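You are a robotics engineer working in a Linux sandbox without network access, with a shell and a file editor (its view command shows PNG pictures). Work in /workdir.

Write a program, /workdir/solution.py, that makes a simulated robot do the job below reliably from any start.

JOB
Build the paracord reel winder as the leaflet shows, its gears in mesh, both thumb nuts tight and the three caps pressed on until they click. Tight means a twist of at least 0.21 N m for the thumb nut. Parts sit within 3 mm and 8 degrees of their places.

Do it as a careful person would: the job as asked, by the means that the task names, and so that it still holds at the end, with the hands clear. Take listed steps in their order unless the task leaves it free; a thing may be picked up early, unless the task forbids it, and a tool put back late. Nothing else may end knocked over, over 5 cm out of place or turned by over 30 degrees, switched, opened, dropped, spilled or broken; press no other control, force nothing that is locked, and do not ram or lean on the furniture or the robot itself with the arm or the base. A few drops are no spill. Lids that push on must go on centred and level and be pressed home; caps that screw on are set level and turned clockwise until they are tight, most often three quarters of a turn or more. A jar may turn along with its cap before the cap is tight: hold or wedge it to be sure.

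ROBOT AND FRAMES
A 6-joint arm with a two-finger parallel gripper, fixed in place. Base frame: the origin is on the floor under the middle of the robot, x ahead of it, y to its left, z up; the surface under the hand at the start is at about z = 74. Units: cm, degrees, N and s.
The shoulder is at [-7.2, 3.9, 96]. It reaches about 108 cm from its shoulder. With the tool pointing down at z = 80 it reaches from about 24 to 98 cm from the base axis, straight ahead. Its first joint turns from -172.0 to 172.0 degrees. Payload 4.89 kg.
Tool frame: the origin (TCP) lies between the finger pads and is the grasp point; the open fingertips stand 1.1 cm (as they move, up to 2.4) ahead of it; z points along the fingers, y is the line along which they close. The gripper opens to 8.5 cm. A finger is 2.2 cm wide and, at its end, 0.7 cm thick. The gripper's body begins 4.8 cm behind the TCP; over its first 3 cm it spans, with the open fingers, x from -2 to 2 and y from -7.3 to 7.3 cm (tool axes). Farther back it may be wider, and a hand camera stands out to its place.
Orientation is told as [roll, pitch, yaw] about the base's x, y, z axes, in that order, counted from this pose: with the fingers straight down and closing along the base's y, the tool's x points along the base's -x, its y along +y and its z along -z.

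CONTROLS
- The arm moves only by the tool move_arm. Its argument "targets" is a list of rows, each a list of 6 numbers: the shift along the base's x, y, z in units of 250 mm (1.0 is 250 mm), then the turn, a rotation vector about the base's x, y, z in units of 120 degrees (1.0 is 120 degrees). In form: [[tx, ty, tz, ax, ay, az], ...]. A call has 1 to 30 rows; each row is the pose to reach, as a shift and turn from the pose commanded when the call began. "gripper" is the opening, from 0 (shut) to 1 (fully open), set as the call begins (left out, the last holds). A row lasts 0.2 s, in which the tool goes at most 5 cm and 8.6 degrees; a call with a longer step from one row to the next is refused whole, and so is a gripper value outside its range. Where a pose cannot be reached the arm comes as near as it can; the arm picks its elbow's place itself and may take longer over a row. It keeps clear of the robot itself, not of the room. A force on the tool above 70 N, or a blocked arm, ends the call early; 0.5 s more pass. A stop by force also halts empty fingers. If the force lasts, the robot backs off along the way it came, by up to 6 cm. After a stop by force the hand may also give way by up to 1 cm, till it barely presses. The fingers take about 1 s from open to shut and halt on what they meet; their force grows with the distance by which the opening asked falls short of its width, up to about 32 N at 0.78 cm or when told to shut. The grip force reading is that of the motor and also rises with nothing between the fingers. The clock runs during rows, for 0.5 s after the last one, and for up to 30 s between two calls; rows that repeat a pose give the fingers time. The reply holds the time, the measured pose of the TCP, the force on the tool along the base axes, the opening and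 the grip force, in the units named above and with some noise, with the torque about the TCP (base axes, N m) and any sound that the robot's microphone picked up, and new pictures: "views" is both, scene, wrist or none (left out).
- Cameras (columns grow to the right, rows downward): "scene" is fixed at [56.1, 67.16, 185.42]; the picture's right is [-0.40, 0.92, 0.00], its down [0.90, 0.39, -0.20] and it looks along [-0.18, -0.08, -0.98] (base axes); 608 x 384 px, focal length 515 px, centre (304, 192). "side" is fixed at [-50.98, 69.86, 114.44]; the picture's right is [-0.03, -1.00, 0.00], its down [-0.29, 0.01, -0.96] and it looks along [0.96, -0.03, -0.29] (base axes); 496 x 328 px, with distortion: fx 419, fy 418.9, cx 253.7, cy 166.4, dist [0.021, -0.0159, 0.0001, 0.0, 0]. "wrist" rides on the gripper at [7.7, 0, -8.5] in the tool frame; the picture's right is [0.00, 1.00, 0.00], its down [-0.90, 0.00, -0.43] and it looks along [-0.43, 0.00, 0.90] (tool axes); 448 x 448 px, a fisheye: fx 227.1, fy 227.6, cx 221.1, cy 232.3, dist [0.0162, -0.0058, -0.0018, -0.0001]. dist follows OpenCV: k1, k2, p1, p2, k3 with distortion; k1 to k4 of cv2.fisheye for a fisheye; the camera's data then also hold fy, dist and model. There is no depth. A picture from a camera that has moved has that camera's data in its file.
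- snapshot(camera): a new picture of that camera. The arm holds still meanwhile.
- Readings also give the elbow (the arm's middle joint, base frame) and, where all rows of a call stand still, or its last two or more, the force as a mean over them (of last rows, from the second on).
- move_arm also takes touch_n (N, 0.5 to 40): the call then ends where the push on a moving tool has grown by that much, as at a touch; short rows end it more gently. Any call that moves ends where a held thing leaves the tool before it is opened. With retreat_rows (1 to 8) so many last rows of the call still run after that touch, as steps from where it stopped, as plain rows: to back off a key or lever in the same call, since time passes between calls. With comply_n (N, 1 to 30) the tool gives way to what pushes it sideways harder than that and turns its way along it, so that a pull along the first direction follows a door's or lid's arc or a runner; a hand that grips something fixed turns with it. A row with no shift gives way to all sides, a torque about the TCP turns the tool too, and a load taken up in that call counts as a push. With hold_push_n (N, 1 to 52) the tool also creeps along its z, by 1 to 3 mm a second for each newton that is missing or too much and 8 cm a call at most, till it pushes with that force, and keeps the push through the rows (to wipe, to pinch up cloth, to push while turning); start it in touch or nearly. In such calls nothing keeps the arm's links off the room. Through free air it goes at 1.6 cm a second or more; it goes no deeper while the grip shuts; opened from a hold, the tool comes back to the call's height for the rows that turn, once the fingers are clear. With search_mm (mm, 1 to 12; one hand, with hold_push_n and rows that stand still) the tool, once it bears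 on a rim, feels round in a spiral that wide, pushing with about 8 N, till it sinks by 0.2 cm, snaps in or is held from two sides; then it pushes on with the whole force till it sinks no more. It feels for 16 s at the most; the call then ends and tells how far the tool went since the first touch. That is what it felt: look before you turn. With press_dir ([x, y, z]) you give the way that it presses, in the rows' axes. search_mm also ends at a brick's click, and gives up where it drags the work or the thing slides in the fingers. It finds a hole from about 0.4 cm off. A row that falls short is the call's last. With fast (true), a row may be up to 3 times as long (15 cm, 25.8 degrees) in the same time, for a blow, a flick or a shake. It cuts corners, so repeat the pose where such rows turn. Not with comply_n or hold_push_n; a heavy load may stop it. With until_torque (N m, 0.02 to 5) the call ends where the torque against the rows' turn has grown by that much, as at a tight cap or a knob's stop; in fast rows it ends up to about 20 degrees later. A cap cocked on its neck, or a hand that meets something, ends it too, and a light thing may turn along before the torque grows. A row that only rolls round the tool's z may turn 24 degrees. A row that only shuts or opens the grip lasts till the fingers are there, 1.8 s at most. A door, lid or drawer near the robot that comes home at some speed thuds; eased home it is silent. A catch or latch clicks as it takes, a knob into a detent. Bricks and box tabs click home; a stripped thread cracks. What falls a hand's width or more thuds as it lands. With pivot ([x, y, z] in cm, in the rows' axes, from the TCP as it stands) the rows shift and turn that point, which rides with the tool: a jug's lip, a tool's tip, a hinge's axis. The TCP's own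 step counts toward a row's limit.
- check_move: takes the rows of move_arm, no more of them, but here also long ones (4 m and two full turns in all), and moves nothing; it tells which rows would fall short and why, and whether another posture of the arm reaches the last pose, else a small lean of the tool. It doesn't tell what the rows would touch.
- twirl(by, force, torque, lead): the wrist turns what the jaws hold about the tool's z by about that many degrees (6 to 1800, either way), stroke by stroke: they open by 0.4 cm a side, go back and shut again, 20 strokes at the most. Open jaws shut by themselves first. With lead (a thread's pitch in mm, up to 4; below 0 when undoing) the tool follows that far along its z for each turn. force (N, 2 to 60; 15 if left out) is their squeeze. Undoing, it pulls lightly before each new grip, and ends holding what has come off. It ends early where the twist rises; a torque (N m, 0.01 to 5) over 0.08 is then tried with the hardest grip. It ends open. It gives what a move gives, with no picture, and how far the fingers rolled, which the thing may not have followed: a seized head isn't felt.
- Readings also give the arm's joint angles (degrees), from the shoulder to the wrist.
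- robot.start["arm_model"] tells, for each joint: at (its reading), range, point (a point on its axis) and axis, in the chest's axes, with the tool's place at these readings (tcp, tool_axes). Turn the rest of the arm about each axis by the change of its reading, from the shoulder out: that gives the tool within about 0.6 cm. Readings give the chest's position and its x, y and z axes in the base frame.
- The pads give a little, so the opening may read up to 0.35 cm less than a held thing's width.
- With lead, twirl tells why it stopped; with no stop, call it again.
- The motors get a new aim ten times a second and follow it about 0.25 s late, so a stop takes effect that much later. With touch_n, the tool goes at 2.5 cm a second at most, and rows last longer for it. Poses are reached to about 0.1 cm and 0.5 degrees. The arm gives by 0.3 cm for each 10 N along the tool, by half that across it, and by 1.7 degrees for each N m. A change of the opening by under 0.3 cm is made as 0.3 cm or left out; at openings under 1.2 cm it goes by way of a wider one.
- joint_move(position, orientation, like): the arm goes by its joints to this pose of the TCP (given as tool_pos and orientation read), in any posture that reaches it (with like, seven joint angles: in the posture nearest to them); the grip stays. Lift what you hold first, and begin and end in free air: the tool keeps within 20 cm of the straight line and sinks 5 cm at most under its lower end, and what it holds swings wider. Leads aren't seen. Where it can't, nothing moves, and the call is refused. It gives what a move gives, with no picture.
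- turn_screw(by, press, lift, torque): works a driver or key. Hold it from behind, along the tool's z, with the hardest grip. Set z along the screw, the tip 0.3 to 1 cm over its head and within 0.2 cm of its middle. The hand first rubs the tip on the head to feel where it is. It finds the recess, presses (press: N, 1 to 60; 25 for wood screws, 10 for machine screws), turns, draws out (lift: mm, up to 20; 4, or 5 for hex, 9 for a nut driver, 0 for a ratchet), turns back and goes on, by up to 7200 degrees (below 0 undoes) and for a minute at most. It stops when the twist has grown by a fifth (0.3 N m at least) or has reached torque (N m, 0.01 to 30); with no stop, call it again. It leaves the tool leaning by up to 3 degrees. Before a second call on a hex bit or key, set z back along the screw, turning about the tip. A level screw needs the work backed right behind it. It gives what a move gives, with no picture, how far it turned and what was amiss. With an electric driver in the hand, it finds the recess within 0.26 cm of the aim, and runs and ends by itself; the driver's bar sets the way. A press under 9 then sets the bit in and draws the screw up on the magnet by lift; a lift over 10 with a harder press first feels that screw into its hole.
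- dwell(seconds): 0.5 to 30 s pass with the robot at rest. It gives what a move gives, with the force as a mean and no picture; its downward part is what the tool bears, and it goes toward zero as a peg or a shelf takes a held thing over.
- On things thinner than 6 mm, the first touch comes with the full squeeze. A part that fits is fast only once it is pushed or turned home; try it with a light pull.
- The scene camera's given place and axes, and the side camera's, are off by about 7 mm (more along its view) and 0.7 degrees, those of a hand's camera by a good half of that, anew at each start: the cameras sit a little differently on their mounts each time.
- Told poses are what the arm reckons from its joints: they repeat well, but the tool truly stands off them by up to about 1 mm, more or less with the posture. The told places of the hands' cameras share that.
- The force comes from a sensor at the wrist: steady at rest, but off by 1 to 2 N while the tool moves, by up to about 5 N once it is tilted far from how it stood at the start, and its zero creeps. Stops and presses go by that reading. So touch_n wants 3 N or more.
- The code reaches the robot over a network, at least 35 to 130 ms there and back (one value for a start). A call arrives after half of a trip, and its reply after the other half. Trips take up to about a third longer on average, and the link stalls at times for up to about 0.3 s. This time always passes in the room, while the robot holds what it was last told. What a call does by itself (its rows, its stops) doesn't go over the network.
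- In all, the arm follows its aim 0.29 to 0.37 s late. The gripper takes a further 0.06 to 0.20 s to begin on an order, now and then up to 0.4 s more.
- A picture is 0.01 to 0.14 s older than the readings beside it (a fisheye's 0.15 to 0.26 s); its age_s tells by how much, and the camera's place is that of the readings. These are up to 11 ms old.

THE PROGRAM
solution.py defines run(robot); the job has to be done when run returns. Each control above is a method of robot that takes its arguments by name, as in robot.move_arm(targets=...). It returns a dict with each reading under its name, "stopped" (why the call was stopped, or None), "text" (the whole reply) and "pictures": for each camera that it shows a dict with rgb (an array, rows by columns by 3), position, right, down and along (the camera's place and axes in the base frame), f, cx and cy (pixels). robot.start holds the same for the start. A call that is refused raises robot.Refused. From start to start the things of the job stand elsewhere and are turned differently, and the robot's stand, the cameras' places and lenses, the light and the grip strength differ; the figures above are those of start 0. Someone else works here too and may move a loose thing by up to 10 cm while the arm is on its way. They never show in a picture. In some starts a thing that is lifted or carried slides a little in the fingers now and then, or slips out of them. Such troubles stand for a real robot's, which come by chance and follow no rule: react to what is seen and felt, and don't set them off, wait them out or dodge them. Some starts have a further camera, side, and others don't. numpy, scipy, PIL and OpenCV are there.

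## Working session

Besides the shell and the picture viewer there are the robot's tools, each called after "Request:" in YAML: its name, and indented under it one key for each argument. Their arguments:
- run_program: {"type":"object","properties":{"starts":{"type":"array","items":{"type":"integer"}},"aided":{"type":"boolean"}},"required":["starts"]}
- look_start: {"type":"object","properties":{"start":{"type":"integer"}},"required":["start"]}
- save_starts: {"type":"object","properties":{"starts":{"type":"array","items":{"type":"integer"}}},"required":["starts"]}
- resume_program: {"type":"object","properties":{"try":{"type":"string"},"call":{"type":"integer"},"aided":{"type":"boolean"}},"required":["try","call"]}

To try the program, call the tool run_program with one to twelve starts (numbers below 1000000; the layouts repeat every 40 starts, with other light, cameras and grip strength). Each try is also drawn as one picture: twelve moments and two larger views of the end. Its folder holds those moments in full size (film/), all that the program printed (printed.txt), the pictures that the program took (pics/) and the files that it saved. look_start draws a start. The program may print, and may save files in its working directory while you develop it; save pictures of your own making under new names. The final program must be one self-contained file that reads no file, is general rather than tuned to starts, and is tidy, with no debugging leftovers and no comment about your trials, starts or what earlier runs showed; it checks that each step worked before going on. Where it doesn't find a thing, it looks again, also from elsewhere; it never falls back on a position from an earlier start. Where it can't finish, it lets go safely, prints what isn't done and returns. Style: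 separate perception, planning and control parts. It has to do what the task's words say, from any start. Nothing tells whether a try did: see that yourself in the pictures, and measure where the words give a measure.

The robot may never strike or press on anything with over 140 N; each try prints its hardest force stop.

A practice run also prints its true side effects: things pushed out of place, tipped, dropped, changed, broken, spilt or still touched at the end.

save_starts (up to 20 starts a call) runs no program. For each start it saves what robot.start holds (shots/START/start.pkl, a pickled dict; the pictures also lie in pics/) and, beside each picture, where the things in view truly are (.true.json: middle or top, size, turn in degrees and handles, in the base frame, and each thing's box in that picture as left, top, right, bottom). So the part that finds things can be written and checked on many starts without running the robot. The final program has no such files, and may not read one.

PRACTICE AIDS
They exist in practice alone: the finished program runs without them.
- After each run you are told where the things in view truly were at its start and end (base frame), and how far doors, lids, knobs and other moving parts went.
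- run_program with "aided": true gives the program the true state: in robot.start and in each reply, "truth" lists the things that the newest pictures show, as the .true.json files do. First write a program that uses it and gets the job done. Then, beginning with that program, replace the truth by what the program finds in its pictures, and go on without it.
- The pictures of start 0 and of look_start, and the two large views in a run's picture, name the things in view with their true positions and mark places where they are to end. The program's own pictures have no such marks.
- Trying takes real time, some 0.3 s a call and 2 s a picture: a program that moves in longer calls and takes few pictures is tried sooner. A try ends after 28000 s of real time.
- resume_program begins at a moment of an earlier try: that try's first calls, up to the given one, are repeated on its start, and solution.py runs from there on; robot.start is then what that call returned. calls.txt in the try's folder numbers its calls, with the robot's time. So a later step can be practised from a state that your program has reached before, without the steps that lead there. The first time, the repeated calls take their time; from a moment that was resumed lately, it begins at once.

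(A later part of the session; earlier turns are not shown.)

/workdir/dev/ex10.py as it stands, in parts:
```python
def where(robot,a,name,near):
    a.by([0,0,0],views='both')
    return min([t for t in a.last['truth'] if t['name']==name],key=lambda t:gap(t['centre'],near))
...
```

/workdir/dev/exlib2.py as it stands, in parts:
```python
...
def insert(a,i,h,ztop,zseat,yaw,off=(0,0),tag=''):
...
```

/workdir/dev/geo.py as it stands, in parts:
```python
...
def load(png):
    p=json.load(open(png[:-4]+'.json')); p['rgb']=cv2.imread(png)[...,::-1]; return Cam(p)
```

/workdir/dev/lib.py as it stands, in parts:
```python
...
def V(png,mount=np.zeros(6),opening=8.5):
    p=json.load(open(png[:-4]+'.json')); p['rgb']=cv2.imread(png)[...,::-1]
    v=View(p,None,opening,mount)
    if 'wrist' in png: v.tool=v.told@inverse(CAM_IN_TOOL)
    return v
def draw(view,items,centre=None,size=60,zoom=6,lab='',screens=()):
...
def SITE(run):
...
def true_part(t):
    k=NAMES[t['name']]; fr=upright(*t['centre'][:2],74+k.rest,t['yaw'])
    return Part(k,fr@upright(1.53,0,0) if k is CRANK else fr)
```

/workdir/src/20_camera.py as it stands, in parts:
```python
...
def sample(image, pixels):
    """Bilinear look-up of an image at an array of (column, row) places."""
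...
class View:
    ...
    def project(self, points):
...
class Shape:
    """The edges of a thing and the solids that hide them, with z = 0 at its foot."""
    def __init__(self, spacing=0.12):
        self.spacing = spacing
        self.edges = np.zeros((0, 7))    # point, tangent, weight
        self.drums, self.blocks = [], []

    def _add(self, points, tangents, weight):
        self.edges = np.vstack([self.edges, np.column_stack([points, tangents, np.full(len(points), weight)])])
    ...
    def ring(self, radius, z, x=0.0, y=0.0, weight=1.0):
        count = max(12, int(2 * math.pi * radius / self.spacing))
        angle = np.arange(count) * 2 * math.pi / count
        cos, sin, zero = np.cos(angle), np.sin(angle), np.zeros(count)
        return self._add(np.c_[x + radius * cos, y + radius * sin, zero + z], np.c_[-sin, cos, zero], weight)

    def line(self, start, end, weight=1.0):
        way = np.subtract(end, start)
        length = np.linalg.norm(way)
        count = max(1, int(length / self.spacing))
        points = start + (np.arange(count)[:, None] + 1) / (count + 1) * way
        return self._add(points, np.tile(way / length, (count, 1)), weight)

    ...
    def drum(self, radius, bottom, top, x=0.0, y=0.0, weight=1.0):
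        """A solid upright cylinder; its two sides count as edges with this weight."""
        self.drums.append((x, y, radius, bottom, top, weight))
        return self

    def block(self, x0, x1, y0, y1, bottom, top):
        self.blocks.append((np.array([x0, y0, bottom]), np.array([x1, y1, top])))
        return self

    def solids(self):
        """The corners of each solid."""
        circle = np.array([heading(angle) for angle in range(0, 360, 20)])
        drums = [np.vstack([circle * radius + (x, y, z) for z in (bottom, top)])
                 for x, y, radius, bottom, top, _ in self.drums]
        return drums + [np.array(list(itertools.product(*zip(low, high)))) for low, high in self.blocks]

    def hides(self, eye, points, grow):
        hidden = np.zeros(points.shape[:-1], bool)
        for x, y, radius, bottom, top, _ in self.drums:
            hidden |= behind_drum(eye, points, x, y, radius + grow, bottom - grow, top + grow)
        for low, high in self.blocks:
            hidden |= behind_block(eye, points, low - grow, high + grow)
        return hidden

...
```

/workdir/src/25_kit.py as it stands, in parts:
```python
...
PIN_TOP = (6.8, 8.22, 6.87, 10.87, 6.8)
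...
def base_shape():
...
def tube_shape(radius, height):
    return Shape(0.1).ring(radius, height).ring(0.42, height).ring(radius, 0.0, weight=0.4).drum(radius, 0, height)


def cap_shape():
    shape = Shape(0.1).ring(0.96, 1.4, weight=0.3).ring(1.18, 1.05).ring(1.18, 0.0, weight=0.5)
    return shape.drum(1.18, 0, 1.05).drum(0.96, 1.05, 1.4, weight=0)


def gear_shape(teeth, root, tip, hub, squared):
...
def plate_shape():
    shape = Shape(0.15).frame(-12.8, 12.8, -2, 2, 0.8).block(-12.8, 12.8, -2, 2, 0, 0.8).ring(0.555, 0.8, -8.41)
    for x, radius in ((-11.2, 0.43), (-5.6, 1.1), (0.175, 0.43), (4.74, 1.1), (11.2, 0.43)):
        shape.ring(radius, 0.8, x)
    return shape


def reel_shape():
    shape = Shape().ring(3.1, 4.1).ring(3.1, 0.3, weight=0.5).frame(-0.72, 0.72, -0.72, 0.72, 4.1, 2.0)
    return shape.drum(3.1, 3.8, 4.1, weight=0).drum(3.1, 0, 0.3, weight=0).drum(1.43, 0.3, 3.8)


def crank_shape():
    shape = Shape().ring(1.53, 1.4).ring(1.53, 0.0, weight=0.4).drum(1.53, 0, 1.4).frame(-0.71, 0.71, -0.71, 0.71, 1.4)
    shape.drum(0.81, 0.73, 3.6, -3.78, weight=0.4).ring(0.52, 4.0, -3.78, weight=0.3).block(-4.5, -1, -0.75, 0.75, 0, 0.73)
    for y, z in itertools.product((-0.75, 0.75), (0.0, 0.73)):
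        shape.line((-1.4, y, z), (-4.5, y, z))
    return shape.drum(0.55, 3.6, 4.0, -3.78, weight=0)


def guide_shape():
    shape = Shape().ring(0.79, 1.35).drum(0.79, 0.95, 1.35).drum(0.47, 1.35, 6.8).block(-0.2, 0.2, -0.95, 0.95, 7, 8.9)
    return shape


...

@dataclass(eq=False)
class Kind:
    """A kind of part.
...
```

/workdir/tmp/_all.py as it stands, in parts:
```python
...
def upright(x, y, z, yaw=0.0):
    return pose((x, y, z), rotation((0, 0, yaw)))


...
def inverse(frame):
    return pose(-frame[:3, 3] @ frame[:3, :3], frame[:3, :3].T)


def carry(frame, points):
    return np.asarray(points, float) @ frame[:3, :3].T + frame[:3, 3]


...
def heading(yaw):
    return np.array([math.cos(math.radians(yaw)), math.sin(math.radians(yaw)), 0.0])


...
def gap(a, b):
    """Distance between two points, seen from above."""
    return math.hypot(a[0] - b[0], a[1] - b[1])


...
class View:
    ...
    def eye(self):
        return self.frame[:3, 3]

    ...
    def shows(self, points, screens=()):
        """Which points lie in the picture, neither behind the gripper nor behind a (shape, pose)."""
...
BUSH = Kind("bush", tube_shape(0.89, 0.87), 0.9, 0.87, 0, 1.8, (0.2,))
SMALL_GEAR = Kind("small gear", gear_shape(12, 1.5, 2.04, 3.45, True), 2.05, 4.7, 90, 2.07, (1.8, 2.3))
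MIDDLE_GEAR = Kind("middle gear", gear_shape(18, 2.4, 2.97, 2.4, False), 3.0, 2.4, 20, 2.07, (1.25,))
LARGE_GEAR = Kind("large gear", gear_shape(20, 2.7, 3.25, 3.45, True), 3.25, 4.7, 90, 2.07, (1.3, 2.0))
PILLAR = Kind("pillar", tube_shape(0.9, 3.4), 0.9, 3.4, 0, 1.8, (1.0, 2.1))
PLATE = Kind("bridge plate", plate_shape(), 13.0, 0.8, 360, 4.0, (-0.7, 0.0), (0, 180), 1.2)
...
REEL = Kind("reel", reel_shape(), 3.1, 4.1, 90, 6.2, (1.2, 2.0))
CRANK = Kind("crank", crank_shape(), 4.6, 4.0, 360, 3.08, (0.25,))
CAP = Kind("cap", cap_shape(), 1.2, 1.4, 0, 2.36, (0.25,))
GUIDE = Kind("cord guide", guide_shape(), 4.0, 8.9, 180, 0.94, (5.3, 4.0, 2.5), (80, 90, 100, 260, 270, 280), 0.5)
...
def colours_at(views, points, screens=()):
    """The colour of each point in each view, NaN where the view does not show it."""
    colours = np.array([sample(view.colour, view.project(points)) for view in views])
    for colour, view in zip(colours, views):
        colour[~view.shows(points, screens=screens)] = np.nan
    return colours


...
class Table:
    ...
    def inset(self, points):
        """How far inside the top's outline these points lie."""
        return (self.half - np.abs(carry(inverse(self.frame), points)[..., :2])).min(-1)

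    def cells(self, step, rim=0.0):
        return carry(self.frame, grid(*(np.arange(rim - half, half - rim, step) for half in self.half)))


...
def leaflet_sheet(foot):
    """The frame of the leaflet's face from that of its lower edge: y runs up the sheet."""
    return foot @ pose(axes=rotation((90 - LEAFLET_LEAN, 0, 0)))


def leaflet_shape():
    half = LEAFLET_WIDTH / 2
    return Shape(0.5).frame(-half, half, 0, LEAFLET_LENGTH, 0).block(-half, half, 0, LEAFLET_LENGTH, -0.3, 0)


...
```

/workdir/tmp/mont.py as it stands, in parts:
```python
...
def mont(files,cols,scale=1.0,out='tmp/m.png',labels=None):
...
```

```bash
cd /workdir && cat dev/col.py dev/exlib.py dev/exlib2.py dev/ex10.py dev/ex9.py dev/ex8.py; cat tmp/mont.py; ls runs tmp; ls shots/0 shots/0/pics; cat shots/0/pics/*scene.true.json | head -60
```

```text
from lib import *
def truth(i):
    T={}
    for c in ('scene','wrist','side'):
        for th in json.load(open(f'/workdir/shots/{i}/pics/000_{c}.true.json'))['things']: T[(th['name'],tuple(th['centre']))]=th
    return list(T.values())
if __name__=='__main__':
  import collections
  P={'winder base':[(0,2.8,1.3),(8,2.8,1.3),(-8,2.8,1.3),(11,-2.5,1.3)],'large gear':[(2,0,1),(0,2,1),(-2,0,1),(0,-2,1)],'middle gear':[(1.8,0,1),(0,1.8,1),(-1.8,0,1),(0,-1.8,1)],'small gear':[(0,0,2),(0,0,1)],'bridge plate':[(-3,0,2),(8,0,2),(2,1,2)],'winder reel':[(2,0,4.1),(-2,0,4.1),(0,2,4.1)],'shaft cap':[(0,0,1.4)],'cord guide':[(2,2,1.4),(-2,2,1.4),(2,-2,1.4),(-2,-2,1.4)],'shaft bush':[(.65,0,.9),(0,.65,.9),(-.65,0,.9),(0,-.65,.9)]}
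  for cam in ('scene','wrist'):
    D=collections.defaultdict(list)
    for i in range(40):
        v=V(f'/workdir/shots/{i}/pics/000_{cam}.png'); T=truth(i); im=v.rgb.astype(np.float32)+2
        def ab(c): return np.stack([np.log(c[...,0]/c[...,1]),np.log(c[...,1]/c[...,2]),np.log(c.mean(-1))],-1)
        b=[t for t in T if t['name']=='winder base'][0]; fr=upright(*b['centre'][:2],74,b['yaw'] if i not in (6,12,14,32) else b['yaw']+180)
        g=carry(fr,[(x,y,0) for x in range(-30,31,2) for y in range(-14,-5,2)]); g=g[v.shows(g)]
        if len(g)<30: continue
        w=np.median(ab(sample(im,v.project(g))),0); D['wood abs'].append(w)
        for t in T:
            if t['name'] in P:
                p=carry(upright(*t['centre'][:2],74,t['yaw']),P[t['name']]); p=p[v.shows(p)]
                if len(p): D[t['name']].append(np.median(ab(sample(im,v.project(p))),0)-w)
        p=carry(upright(*b['centre'][:2],74,b['yaw']),P['winder base']); p=p[v.shows(p)]
        if len(p): D['base abs'].append(np.median(ab(sample(im,v.project(p))),0))
    print(cam)
    for k,x in D.items(): print('  %-14s'%k,len(x),*[np.round(np.percentile(np.array(x)[:,j],[0,10,50,90,100]),2) for j in range(3)])
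  ims=[]
  for i in (0,3,12,19,27,30,32,33):
    for cam in ('scene','wrist'):
        im=cv2.imread(f'/workdir/shots/{i}/pics/000_{cam}.png').astype(np.float32)+2; im=cv2.GaussianBlur(im,(0,0),1)
        a=np.log(im[...,2]/im[...,1]); ims.append(cv2.resize(cv2.applyColorMap(np.clip(a*300+30,0,255).astype(np.uint8),cv2.COLORMAP_TURBO),(400,280)))
  mont(ims,4,1,'/workdir/tmp/m.png')
np.set_printoptions(precision=3,suppress=True,linewidth=200)
MOUNT0=np.array([0.226,0.477,0.43,-0.081,0.108,-0.068])
class A:
    def __init__(s,robot): s.r=robot; s.take(robot.start)
    def take(s,r):
        s.last=r; s.tool=pose(r['tool_pos'],Rotation.from_euler('xyz',r['orientation'],degrees=True).as_matrix()@TOOL_DOWN); return r
    def by(s,d,w=(0,0,0),step=4.5,rstep=8,hold=1,**k):
        d=np.array(d,float); w=np.array(w,float)
        n=max(1,int(np.ceil(np.linalg.norm(d)/step)),int(np.ceil(np.linalg.norm(w)/rstep)))
        if n+hold>30:
            r=s.by(d/2,w/2,step,rstep,hold,**{a:b for a,b in k.items() if a!='views'})
            return r if r['stopped'] else s.by(d/2,w/2,step,rstep,hold,**k)
        rows=[[float(x) for x in np.r_[d*(i+1)/n/25,w*(i+1)/n/120]] for i in range(n)]
        return s.take(s.r.move_arm(targets=rows+[rows[-1]]*hold,**k))
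    def to(s,T,**k):
        return s.by(T[:3,3]-s.tool[:3,3],rotation_vector(T[:3,:3]@s.tool[:3,:3].T),**k)
    def exact(s,T,**k):
        s.to(T); return s.to(T,**k)
    def over(s,T,z=92,**k):
        if s.tool[2,3]<z-1: s.by([0,0,z-s.tool[2,3]])
        s.to(shifted(T,[0,0,z-T[2,3]]),**k)
    def show(s,tag=''):
        r=s.last; print(tag,r['time_s'],r['tool_pos'],r['orientation'],'F',r.get('mean force',r['force']),'T',r['wrist_torque'],'w',r['grip_width'],r['grip_force'],(r['stopped'] or '')[:60],{k:v for k,v in r.items() if k not in KNOWN and not k.startswith('stopped in')} or '',flush=True)
KNOWN={'stopped','text','time_s','tool_pos','orientation','force','mean force','wrist_torque','grip_width','grip_force','joint angles','elbow','chest position','chest axes','pictures','truth','arm_model',"joints allow a turn about the tool's z of"}
def TT(x,y,z,yaw,lean=0): return pose((x,y,z),tool_axes(yaw,lean))
BASE=upright(41.901,59.898,74,-45.044)
PX=[-12.95,-7.365,-1.585,2.973,9.444]; PH=[6.75,8.15,6.8,10.85,6.75]
def pin(i): return carry(BASE,[PX[i],0,PH[i]])
PH=[6.8,8.22,6.87,10.87,6.8]
BY=-45.044
def tip(w): return finger_reach(w)
def pick(a,x,y,ztip,yaw,w,wopen,centre=True):
    z=74+ztip+tip(w)
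    T=TT(x,y,z,yaw); a.over(T,z=93,gripper=wopen/8.5); a.exact(shifted(T,[0,0,3])); 
    if centre:
        a.by([0,0,0],[0,0,90]); a.by([0,0,-3],step=1.5); a.by([0,0,0],gripper=0); a.by([0,0,0],gripper=wopen/8.5); a.exact(T)
    else: a.exact(T)
    a.by([0,0,0],gripper=0,views='wrist'); a.show('shut'); G=a.tool.copy(); a.by([0,0,94-z]); return G
def insert(a,i,h,ztop,zseat,yaw,off=(0,0),tag=''):
    "h: TCP height above the part's foot"
    P=carry(BASE,[i if isinstance(i,float) else PX[i],0,0]); T=TT(P[0]+off[0],P[1]+off[1],74+ztop+h+0.4,yaw)
    a.over(T,z=94); a.exact(T,views='wrist'); a.show(tag+' above')
    a.by([0,0,-1.2],step=0.15,touch_n=10); a.show('   enter')
    if a.last['stopped']:
        a.by([0,0,0],hold=10,hold_push_n=6,search_mm=3); a.show('   search')
    d=74+zseat+h-a.tool[2,3]
    a.by([0,0,d],step=0.5,touch_n=10,views='wrist'); a.show('   seat %.2f'%(a.tool[2,3]-74-h))
def release(a,w):
    a.by([0,0,0],gripper=w/8.5); a.by([0,0,94-a.tool[2,3]],views='wrist'); a.show('   left')
def where(robot,a,name,near):
    a.by([0,0,0],views='both')
    return min([t for t in a.last['truth'] if t['name']==name],key=lambda t:gap(t['centre'],near))
def seat(a,H,G,ztop,zseat,tag):
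    z=lambda:(a.tool@H)[2,3]-74
    a.over(G(ztop+.4),z=97); a.exact(G(ztop+.4),views='wrist'); a.show(tag+' above')
    a.by([0,0,zseat-.3-z()],step=.25,touch_n=10,views='wrist'); a.show('  z %.2f'%z())
    return z
def run(robot):
    a=A(robot)
    G0=pick(a,63.134,43.388,1.5,46.3,6.2,8.3,centre=False); H=inverse(G0)@upright(63.134,43.388,74,46.3); a.by([0,0,3])
    z=seat(a,H,lambda z:BASE@upright(PX[3],0,z,90)@inverse(H),10.9,5.75,'reel')
    a.by([0,0,0],hold=5,hold_push_n=10); a.show('  z %.2f'%z()); release(a,7.5)
    G0=pick(a,45.952,42.183,0.25,15.2,3.06,5,centre=False); H=inverse(G0)@upright(45.952,42.183,74,15.2); a.by([0,0,3])
    z=seat(a,H,lambda z:BASE@upright(PX[1],0,z,90)@inverse(H),8.25,5.75,'crank')
    a.by([0,0,0],hold=5,hold_push_n=10); a.show('  z %.2f'%z()); release(a,4.2)
    for (x,y),i in (((37.805,36.645),1),((54.0,42.2),2)):
        G0=pick(a,x,y,0.4,0,2.36,4.5); H=inverse(G0)@upright(x,y,74,0); a.by([0,0,3])
        z=seat(a,H,lambda z:BASE@upright(PX[i],0,z,0)@inverse(H),PH[i],PH[i]-1.2,'cap')
        for k in range(7):
            a.by([0,0,-.2],hold=2); a.show('  z %.2f'%z())
            if a.last['force'][2]>35: break
        release(a,3.3)
    G0=pick(a,74.473,40.698,5.8,-37.8+90,0.94,3,centre=False); H=inverse(G0)@upright(74.473,40.698,74,-37.8); a.by([0,0,3])
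    z=seat(a,H,lambda z:BASE@upright(13.43,0,z,0)@inverse(H),1.0,-0.2,'guide')
    for k in range(4):
        a.by([0,0,-.2],hold=2); a.show('  z %.2f'%z())
        if a.last['force'][2]>30: break
    release(a,2)
    a.to(TT(36,54,94,45),views='both')
def run(robot):
    a=A(robot); h=2.68
    P=carry(BASE,[PX[0],0,0]); 
    a.exact(TT(P[0],P[1],a.tool[2,3],45))
    for k in range(2):
        a.take(robot.twirl(by=1800,force=15,torque=0.3,lead=1.25)); a.show('twirl %.2f'%(a.tool[2,3]-74-h)); print(a.last['text'].split('time_s')[0],a.last['text'].split('chest axes')[1][60:])
        a.by([0,0,0],views='wrist'); print([ (t['name'],t['centre'],t['yaw'],t.get('tilt')) for t in a.last['truth'] if t['name'] in('thumb nut','winder base')])
        if a.last['stopped'] or k==0: break
    a.exact(TT(P[0],P[1],a.tool[2,3],45)); a.by([0,0,0],gripper=0); a.show('shut')
    for k in range(12):
        a.by([0,0,0],[0,0,-2],hold=2); a.show('turn')
        if abs(a.last['wrist_torque'][2])>0.45: break
    a.by([0,0,0],gripper=.5)
    a.by([0,0,10],views='wrist'); print([ (t['name'],t['centre'],t['yaw'],t.get('tilt')) for t in a.last['truth'] if t['name'] in('thumb nut','winder base')])
def run(robot):
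    a=A(robot)
    G=pick(a,30.4,55.8,0.3,BY+45,2.7,5); h=G[2,3]-74
    P=carry(BASE,[PX[0],0,0]); T=TT(P[0],P[1],74+6.8+h+0.4,45)
    a.over(T,z=94); a.exact(T,views='wrist'); a.show('above')
    a.by([0,0,-1.2],step=0.1,touch_n=6,views='wrist'); a.show('   enter %.2f'%(a.tool[2,3]-74-h))
    a.by([0,0,0],hold=5,hold_push_n=5); a.show('   push %.2f'%(a.tool[2,3]-74-h))
    for k in range(4):
        a.take(robot.twirl(by=360,force=15,torque=0.3,lead=1.5)); a.show('twirl %.2f'%(a.tool[2,3]-74-h)); print(a.last['text'])
        a.by([0,0,0],views='wrist'); print([ (t['name'],t['centre'],t['yaw'],t.get('tilt')) for t in a.last['truth'] if t['name'] in('thumb nut','winder base')])
    a.by([0,0,10],views='wrist')
import sys,cv2,numpy as np
def mont(files,cols,scale=1.0,out='tmp/m.png',labels=None):
    ims=[]
    for i,f in enumerate(files):
        im=cv2.imread(f) if isinstance(f,str) else f
        if scale!=1: im=cv2.resize(im,None,fx=scale,fy=scale,interpolation=cv2.INTER_CUBIC if scale>1 else cv2.INTER_AREA)
        if labels: cv2.putText(im,str(labels[i]),(4,16),0,0.5,(0,255,255),1)
        ims.append(im)
    h=max(i.shape[0] for i in ims); w=max(i.shape[1] for i in ims)
    rows=(len(ims)+cols-1)//cols
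    M=np.zeros((rows*h,cols*w,3),np.uint8)
    for i,im in enumerate(ims):
        r,c=divmod(i,cols); M[r*h:r*h+im.shape[0],c*w:c*w+im.shape[1]]=im
    cv2.imwrite(out,M)
runs:
003_start6
004_start0
005_start0
006_start0
007_start0
008_start0
009_start0
010_start0
011_start0
012_start0
013_start0
014_start0
015_start12
015_start19
015_start2
015_start24
015_start3
015_start30

tmp:
_all.py
m.png
m2.png
m3.png
mont.py
site12.npy
site19.npy
site2.npy
site24.npy
site3.npy
site30.npy
t.py
shots/0:
pics
start.pkl

shots/0/pics:
000_scene.json
000_scene.png
000_scene.true.json
000_side.json
000_side.png
000_side.true.json
000_wrist.json
000_wrist.png
000_wrist.true.json
{"time_s": 0.0, "things": [{"name": "winder base", "centre": [41.9, 59.9, 79.4], "size": [30.5, 9.0, 10.9], "yaw": -45.0, "tilt": 0, "foot_top_z": [74.0, 84.9], "box": [223, 175, 370, 265]}, {"name": "shaft bush", "centre": [19.5, 62.8, 74.4], "size": [1.8, 1.8, 0.9], "yaw": -129.0, "tilt": 0, "foot_top_z": [74.0, 74.9], "box": [344, 130, 353, 138]}, {"name": "large gear", "centre": [22.3, 80.9, 76.3], "size": [6.5, 6.5, 4.7], "yaw": 123.0, "tilt": 0, "foot_top_z": [74.0, 78.7], "box": [404, 162, 434, 191]}, {"name": "shaft bush", "centre": [34.0, 84.8, 74.4], "size": [1.8, 1.8, 0.9], "yaw": 54.0, "tilt": 0, "foot_top_z": [74.0, 74.9], "box": [412, 227, 421, 236]}, {"name": "middle gear", "centre": [25.9, 96.1, 75.2], "size": [5.9, 5.9, 2.4], "yaw": -149.0, "tilt": 0, "foot_top_z": [74.0, 76.4], "box": [464, 205, 493, 232]}, {"name": "shaft bush", "centre": [15.1, 92.2, 74.4], "size": [1.8, 1.8, 0.9], "yaw": 92.0, "tilt": 0, "foot_top_z": [74.0, 74.9], "box": [473, 163, 483, 172]}, {"name": "small gear", "centre": [18.1, 71.4, 76.3], "size": [4.1, 4.1, 4.7], "yaw": 90.0, "tilt": 0, "foot_top_z": [74.0, 78.7],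 "box": [377, 134, 396, 153]}, {"name": "pillar", "centre": [7.2, 72.3, 75.7], "size": [1.8, 1.8, 3.4], "yaw": 28.0, "tilt": 0, "foot_top_z": [74.0, 77.4], "box": [403, 94, 414, 107]}, {"name": "pillar", "centre": [30.8, 77.6, 75.7], "size": [1.8, 1.8, 3.4], "yaw": -57.0, "tilt": 0, "foot_top_z": [74.0, 77.4], "box": [387, 199, 398, 210]}, {"name": "bridge plate", "centre": [20.3, 52.8, 75.6], "size": [25.6, 4.0, 0.8], "yaw": -43.0, "tilt": 0, "foot_top_z": [75.2, 76.0], "box": [250, 89, 362, 149]}, {"name": "crank", "centre": [44.5, 41.8, 76.0], "size": [6.2, 3.1, 4.0], "yaw": 15.0, "tilt": 0, "foot_top_z": [74.0, 78.0], "box": [207, 181, 222, 212]}, {"name": "winder reel", "centre": [63.1, 43.4, 76.0], "size": [6.2, 6.2, 4.1], "yaw": 136.0, "tilt": 0, "foot_top_z": [74.0, 78.1], "box": [167, 264, 201, 294]}, {"name": "cord guide", "centre": [74.5, 40.7, 78.9], "size": [1.6, 1.9, 8.9], "yaw": -38.0, "tilt": 0, "foot_top_z": [74.5, 83.4], "box": [135, 321, 153, 332]}, {"name": "shaft cap", "centre": [54.0, 42.2, 74.7], "size": [2.4, 2.4, 1.4], "yaw": 172.0, "tilt": 0, "foot_top_z": [74.0, 75.4], "box": [193, 232, 205, 244]}, {"name": "shaft cap", "centre": [63.6, 30.5, 74.7], "size": [2.4, 2.4, 1.4], "yaw": 118.0, "tilt": 0, "foot_top_z": [74.0, 75.4], "box": [124, 252, 137, 263]}, {"name": "shaft cap", "centre": [37.8, 36.6, 74.7], "size": [2.4, 2.4, 1.4], "yaw": -146.0, "tilt": 0, "foot_top_z": [74.0, 75.4], "box": [202, 156, 214, 167]}]}
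```

View /workdir/start0/pics/000_scene.png

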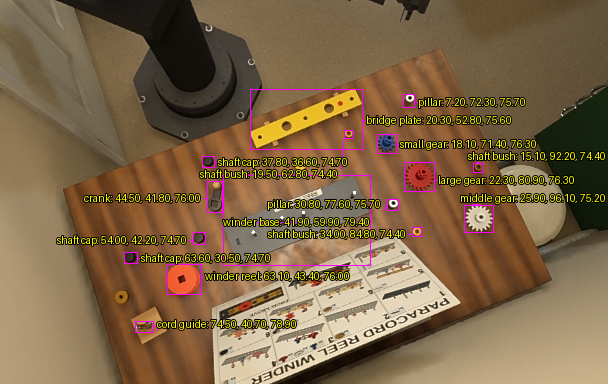

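```bash
cd /workdir/dev && cat > ../tmp/t.py <<'E'
import sys; sys.path.insert(0,'/workdir/dev')
from lib import *
table,L,B,W,T=SITE('015_start2')
mont([np.ascontiguousarray(v.rgb[...,::-1]) for v in W[2:10]],4,1,'/workdir/tmp/m.png')
for v in W[2:10]: print(carry(inverse(table.frame),v.eye))
E
python3 ../tmp/t.py
```

```text
[ 33.199 -17.321  27.565]
[33.028  8.766 27.575]
[11.116 -4.518 27.565]
[ 11.271 -19.466  27.554]
[-10.706 -19.683  27.484]
[-10.903  -4.693  27.585]
[-32.548   8.507  27.512]
[-32.437 -17.458  27.584]
```

View /workdir/tmp/m.png

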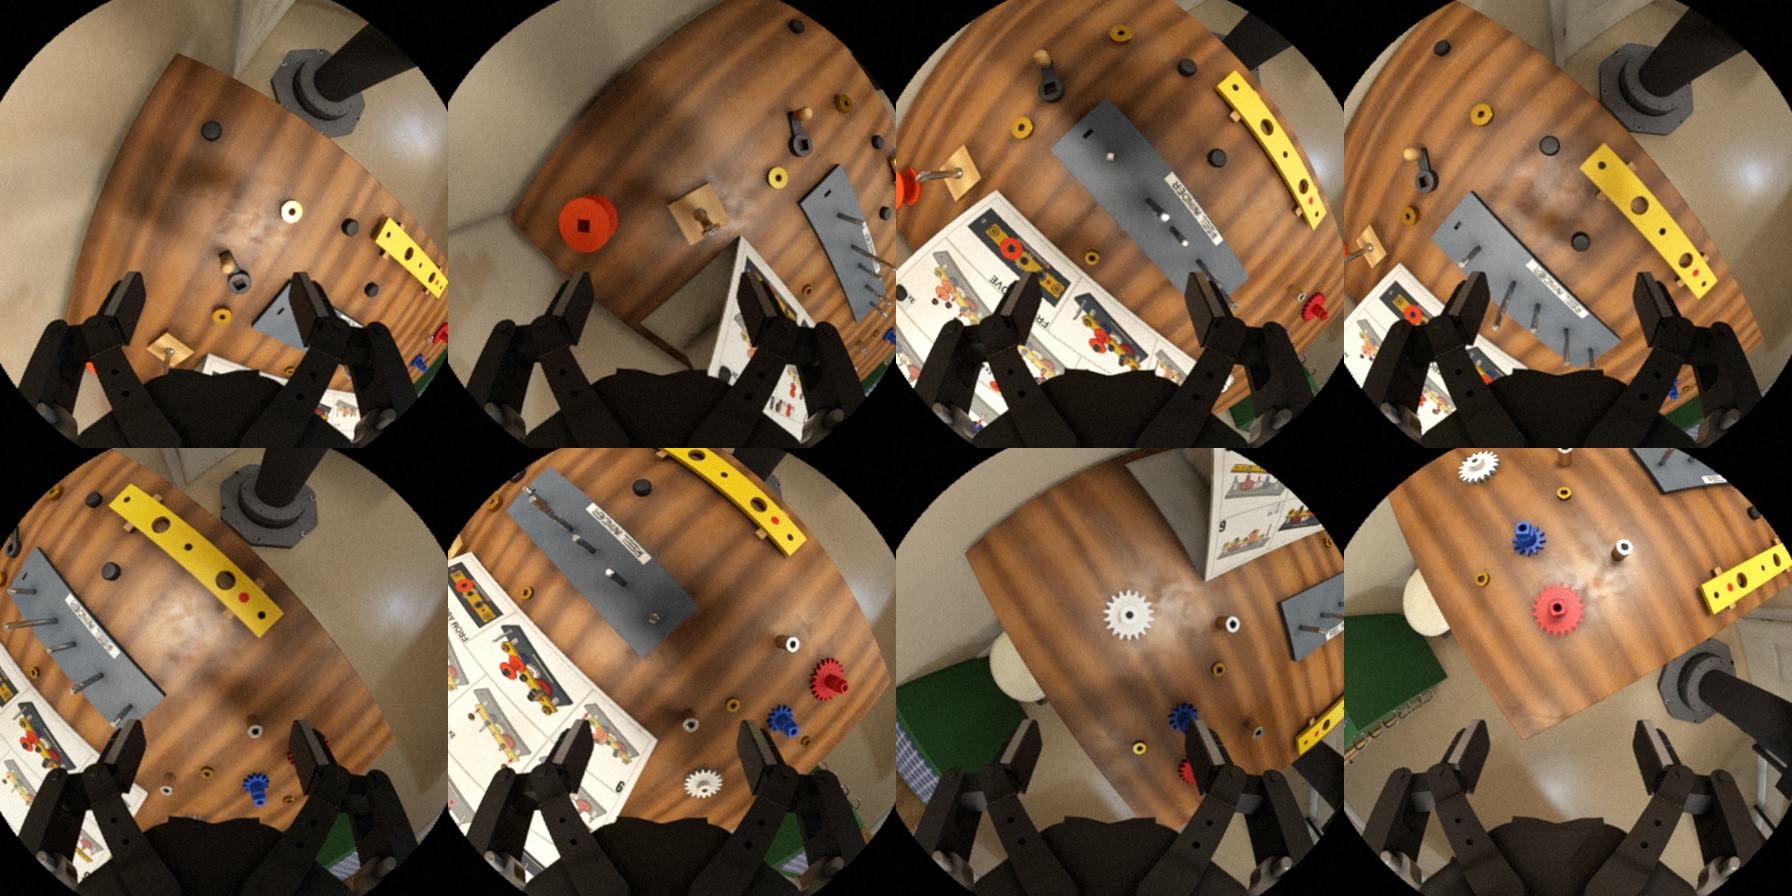

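```bash
cd /workdir/dev && cat > ../tmp/t.py <<'E'
import sys; sys.path.insert(0,'/workdir/dev')
from lib import *
m0=np.array([0.226,0.477,0.43,-0.081,0.108,-0.068])
G=upright(74.473,40.698,74.5,-37.8)
L=[]
for f in glob.glob('/workdir/runs/*_start0/pics/*wrist.png'):
    p=json.load(open(f[:-4]+'.json')); d=np.linalg.norm(np.array(p['position'])-[74.47,40.7,80])
    if d<32: L.append((d,f))
L.sort(); ims=[]; seen=[]
for d,f in L:
    v=V(f,m0)
    if not v.shows(carry(G,[[0,0,8.]]))[0] or any(np.linalg.norm(v.eye-e)<2 for e in seen): continue
    seen.append(v.eye); print(round(d,1),f,carry(inverse(G),v.eye))
    ims.append(draw(v,[],carry(G,[0,0,5.]),size=70,zoom=3.2))
    if len(ims)==8: break
mont(ims,4,1,'/workdir/tmp/m.png')
E
python3 ../tmp/t.py
```

```text
13.5 /workdir/runs/005_start0/pics/106_wrist.png [-11.432  -1.234  11.609]
14.3 /workdir/runs/005_start0/pics/102_wrist.png [-8.014 -5.84  15.127]
17.0 /workdir/runs/014_start0/pics/392_wrist.png [-4.385 -6.139 20.405]
26.1 /workdir/runs/004_start0/pics/017_wrist.png [-20.748  -9.133  18.376]
26.5 /workdir/runs/004_start0/pics/054_wrist.png [ -4.554 -15.255  26.055]
```

View /workdir/tmp/m.png

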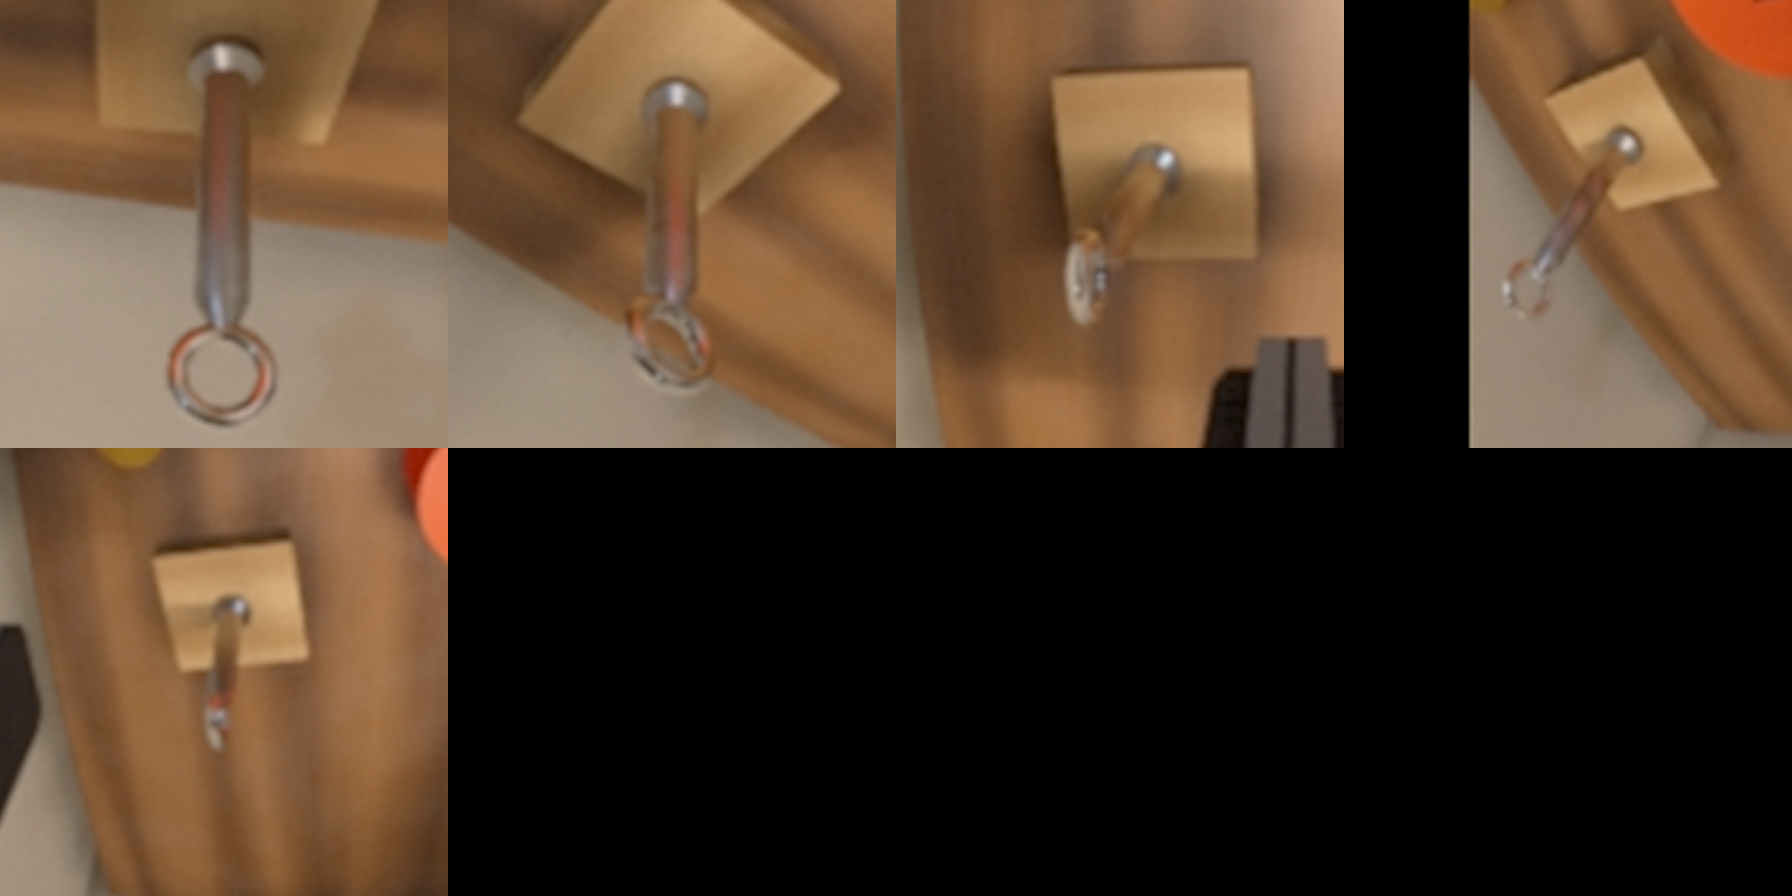

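```bash
cd /workdir/dev && cat > ../tmp/t.py <<'E'
import sys; sys.path.insert(0,'/workdir/dev')
from lib import *
import collections
F={BUSH:(0.5,0.8,0.87),SMALL_GEAR:(0.7,1.5,1.5),MIDDLE_GEAR:(1.2,2.3,1.0),LARGE_GEAR:(1.2,2.6,1.0),PILLAR:(0.5,0.8,3.4),PLATE:(1.2,1.8,2.0),REEL:(1.2,2.8,4.1),CRANK:(1.0,1.4,1.4),CAP:(0,0.9,1.4),GUIDE:(1.4,2.6,1.45)}
D=collections.defaultdict(list); C=[]
for s in (2,3,12,19,24,30):
    table,L,B,W,T=SITE(f'015_start{s}')
    scr=[(leaflet_shape(),leaflet_sheet(L))]
    for v in W[2:]:
        g=table.cells(1.5,2).reshape(-1,3); l=carry(inverse(L),g); g=g[~((abs(l[:,0])<23)&(l[:,1]>-1))]; l=carry(inverse(B),g); g=g[(abs(l[:,0])>17)|(abs(l[:,1])>6)]
        g=g[np.linalg.norm(g-v.eye,axis=1)<50]
        c=colours_at([v],g,scr)[0]; c=c[np.isfinite(c[:,0])]; w=np.median(c,0)
        d=c-w; d=d[abs(d[:,1]-1.3*d[:,0])<.25]; C.append(d)
        for t in T:
            if t['name']=='winder base': continue
            p=true_part(t); r0,r1,z=F[p.kind]
            if gap(p.position,v.eye)>0.7*(v.eye[2]-74): continue
            P=np.array([p.position*[1,1,0]+[0,0,74+z]+r*heading(a) for r in np.linspace(r0,r1,3) for a in range(0,360,30)])
            c=colours_at([v],P,scr)[0]
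            if np.isfinite(c).all(): D[p.kind.name].append(c.mean(0)-w)
C=np.vstack(C); print(np.cov(C.T)); e,u=np.linalg.eigh(np.cov(C.T)); print(e**.5,u.T)
for k,x in D.items(): x=np.array(x); print('%-14s'%k,len(x),*[np.round(np.percentile(x[:,j],[0,10,50,90,100]),2) for j in range(3)])
E
python3 ../tmp/t.py
```

```text
[[ 0.008  0.012 -0.01 ]
 [ 0.012  0.021 -0.011]
 [-0.01  -0.011  0.081]]
[0.031 0.155 0.291] [[ 0.869 -0.492  0.042]
 [ 0.467  0.847  0.254]
 [-0.161 -0.201  0.966]]
crank          18 [-0.32 -0.31 -0.3  -0.27 -0.26] [-0.47 -0.46 -0.42 -0.37 -0.36] [-0.87 -0.62 -0.34 -0.09  0.07]
cap            57 [-0.37 -0.34 -0.29 -0.25 -0.23] [-0.5  -0.48 -0.41 -0.33 -0.28] [-1.28 -1.02 -0.6  -0.3   0.09]
reel           13 [0.14 0.17 0.63 0.8  0.85] [-0.13 -0.08  0.13  0.55  0.62] [-0.1   0.15  0.32  0.45  0.53]
cord guide     8 [-0.14 -0.13 -0.11 -0.06 -0.02] [-0.06 -0.05 -0.02  0.06  0.15] [-0.16  0.11  0.28  0.41  0.52]
bush           41 [-0.4  -0.29 -0.07  0.02  0.06] [-0.32  0.1   0.51  0.62  0.69] [-0.52 -0.35  0.04  0.67  0.96]
bridge plate   16 [-0.31 -0.3  -0.19 -0.15 -0.14] [0.32 0.44 0.75 1.18 1.42] [0.24 0.25 0.45 0.59 0.63]
pillar         27 [-0.41 -0.38 -0.33 -0.25 -0.17] [-0.52 -0.47 -0.4  -0.32 -0.23] [-0.05  0.12  0.54  0.87  0.98]
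middle gear    9 [-0.36 -0.36 -0.33 -0.31 -0.31] [-0.43 -0.42 -0.4  -0.37 -0.33] [0.35 0.55 0.69 0.76 0.81]
large gear     20 [0.4  0.79 0.98 1.09 1.17] [-0.52 -0.46 -0.4  -0.34 -0.33] [-0.37 -0.36 -0.21 -0.08  0.04]
small gear     14 [-0.94 -0.86 -0.82 -0.67 -0.56] [-1.38 -1.31 -1.23 -1.02 -0.92] [-0.8  -0.76 -0.4  -0.16 -0.13]
```

```bash
cd /workdir && python3 - <<'E'
import re
p='src/25_kit.py'; s=open(p).read()
a=s.index('def guide_shape'); b=s.index('@dataclass(eq=False)\nclass Step')
s=s[:a]+'''def guide_shape(in_holder=False):
    shape = Shape().ring(0.79, 1.35).drum(0.79, 0.95, 1.35).drum(0.47, 1.35, 6.8).block(-0.14, 0.14, -0.95, 0.95, 7, 8.9)
    for radius in (0.68, 0.95):
        eye = [(0.0, radius * x, 7.95 + radius * y) for x, y, _ in map(heading, range(0, 360, 20))]
        for index, corner in enumerate(eye):
            shape.line(eye[index - 1], corner, 1.5)
    shape.clear = [shape.blocks.pop()]
    if in_holder:
        shape.frame(-2.8, 2.8, -2.8, 2.8, 0.95).block(-2.8, 2.8, -2.8, 2.8, -0.5, 0.95)
    return shape


@dataclass(eq=False)
class Kind:
    """A kind of part."""
    name: str
    shape: Shape
    radius: float
    height: float
    period: float            # the turn after which it looks the same; 0 if it is round
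    face: tuple = ()         # inner radius, outer radius and height of a ring of even colour
    tint: tuple = ()         # that colour, against the table's wood
    width: float = 0.0       # where the fingers take it
    tips: tuple = ()         # heights of the fingertips over its foot, the best first
    grip_yaws: tuple = None  # turns of the tool to the part that can take it; None: any
    rest: float = 0.0        # height of its foot while it lies on the table


BRASS, STEEL, BLACK = (-0.07, 0.5, 0.05), (-0.33, -0.4, 0.55), (-0.29, -0.41, -0.5)
BASE = Kind("base", base_shape(), 15.9, max(PIN_TOP), 360)
BUSH = Kind("bush", tube_shape(0.89, 0.87), 0.9, 0.87, 0, (0.5, 0.8, 0.87), BRASS, 1.8, (0.2,))
SMALL_GEAR = Kind("small gear", gear_shape(12, 1.5, 2.04, 3.45, True), 2.05, 4.7, 90,
                  (0.7, 1.5, 1.0), (-0.82, -1.23, -0.4), 2.07, (1.8, 2.3))
MIDDLE_GEAR = Kind("middle gear", gear_shape(18, 2.4, 2.97, 2.4, False), 3.0, 2.4, 20,
                   (1.2, 2.4, 1.0), (-0.33, -0.4, 0.7), 2.07, (1.25,))
LARGE_GEAR = Kind("large gear", gear_shape(20, 2.7, 3.25, 3.45, True), 3.25, 4.7, 90,
                  (1.2, 2.7, 1.0), (0.98, -0.4, -0.2), 2.07, (1.3, 2.0))
PILLAR = Kind("pillar", tube_shape(0.9, 3.4), 0.9, 3.4, 0, (0.5, 0.8, 3.4), STEEL, 1.8, (1.0, 2.1))
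PLATE = Kind("bridge plate", plate_shape(), 13.0, 0.8, 360, (0.6, 1.8, 0.8), (-0.19, 0.75, 0.45),
             4.0, (-0.7, 0.0), (0, 180), 1.2)
NUT = Kind("thumb nut", tube_shape(1.37, 1.4), 1.4, 1.4, 0, (0.6, 1.25, 1.4), BRASS, 2.78, (0.3,))
REEL = Kind("reel", reel_shape(), 3.1, 4.1, 90, (1.2, 2.9, 4.1), (0.6, 0.2, 0.3), 6.2, (1.2, 2.0))
CRANK = Kind("crank", crank_shape(), 4.6, 4.0, 360, (0.9, 1.4, 1.4), BLACK, 3.08, (0.25,))
CAP = Kind("cap", cap_shape(), 1.2, 1.4, 0, (0.0, 1.0, 1.3), BLACK, 2.36, (0.25,))
GUIDE = Kind("cord guide", guide_shape(in_holder=True), 4.0, 8.9, 180, (1.2, 2.7, 0.95), (-0.11, 0.0, 0.3),
             0.94, (5.3, 4.0, 2.5), (80, 90, 100, 260, 270, 280), 0.5)


'''+s[b:]
open(p,'w').write(s)
p='src/20_camera.py'; s=open(p).read()
s=s.replace("""        self.drums, self.blocks = [], []
""","""        self.drums, self.blocks = [], []
        self.clear = []                  # blocks that take up room but hide nothing
""")
s=s.replace("for low, high in self.blocks]\n\n    def hides","for low, high in self.blocks + self.clear]\n\n    def hides")
open(p,'w').write(s)
E
cat >> src/35_parts.py <<'E'


# Yellowness, saturation and brightness, each in units of how much the wood varies in it.
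COLOUR_AXES = np.array([(-0.87, 0.49, 0.0), (0.49, 0.87, 0.0), (0.0, 0.0, 1.0)]) / np.array([[0.06], [0.15], [0.35]])


def ring_kernel(inner, outer, step):
    ticks = np.arange(-math.ceil(outer / step), math.ceil(outer / step) + 1) * step
    radius = np.hypot(*np.meshgrid(ticks, ticks))
    kernel = np.clip(np.minimum(radius - inner, outer - radius) / step + 0.5, 0.0, 1.0)
    return (kernel / kernel.sum()).astype(np.float32)


def tint_match(contrast, tint):
    """About 1 where a contrast has this tint, about 0 where it has none or another one."""
    contrast, tint = contrast @ COLOUR_AXES.T, COLOUR_AXES @ tint
    amount = np.maximum(contrast @ tint, 0.0) / (tint @ tint)
    purity = amount * np.linalg.norm(tint) / (np.linalg.norm(contrast, axis=-1) + 1e-6)
    return np.tanh(1.5 * amount) * purity ** 2


class Finder:
    """Finds parts on the bare stretches of the table in a set of views."""

    STEP = 0.2

    def __init__(self, views, table, fixtures):
        self.views, self.table, self.fixtures = views, table, fixtures

    def bare(self, points):
        """Which points lie over the table, and not within or over a fixture."""
        free = self.table.inset(points) > -0.5
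        for shape, frame in self.fixtures:
            level = carry(inverse(frame), points)
            free &= ~shape.hides(np.array([0.0, 0.0, 1e4]), level * (1, 1, 0), 0.0)
        return free

    def tints(self, points):
        """The points' colours against the wood's, from the views that look most nearly down on them."""
        wood = self.table.cells(2.0, 2.0).reshape(-1, 3)
        wood = wood[self.bare(wood)]
        total, weights = np.zeros(points.shape), np.zeros(points.shape[:-1] + (1,))
        for view in self.views:
            near = wood[np.argsort(np.linalg.norm(wood - view.eye, axis=1))]
            near = near[view.shows(near, self.fixtures)][:300]
            way = view.eye - points
            weight = (way[..., 2] / np.linalg.norm(way, axis=-1)) ** 6 / np.linalg.norm(way, axis=-1)
            seen = weight > 2e-4
            seen[seen] = view.shows(points[seen], self.fixtures)
            if len(near) and seen.any():
                tint = sample(view.colour, view.project(points[seen])) - np.median(sample(view.colour, view.project(near)), 0)
                total[seen] += weight[seen, None] * tint
                weights[seen] += weight[seen, None]
        return np.where(self.bare(points)[..., None], total / np.maximum(weights, 1e-12), 0.0).astype(np.float32)
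E

```

```text
(no output)
```

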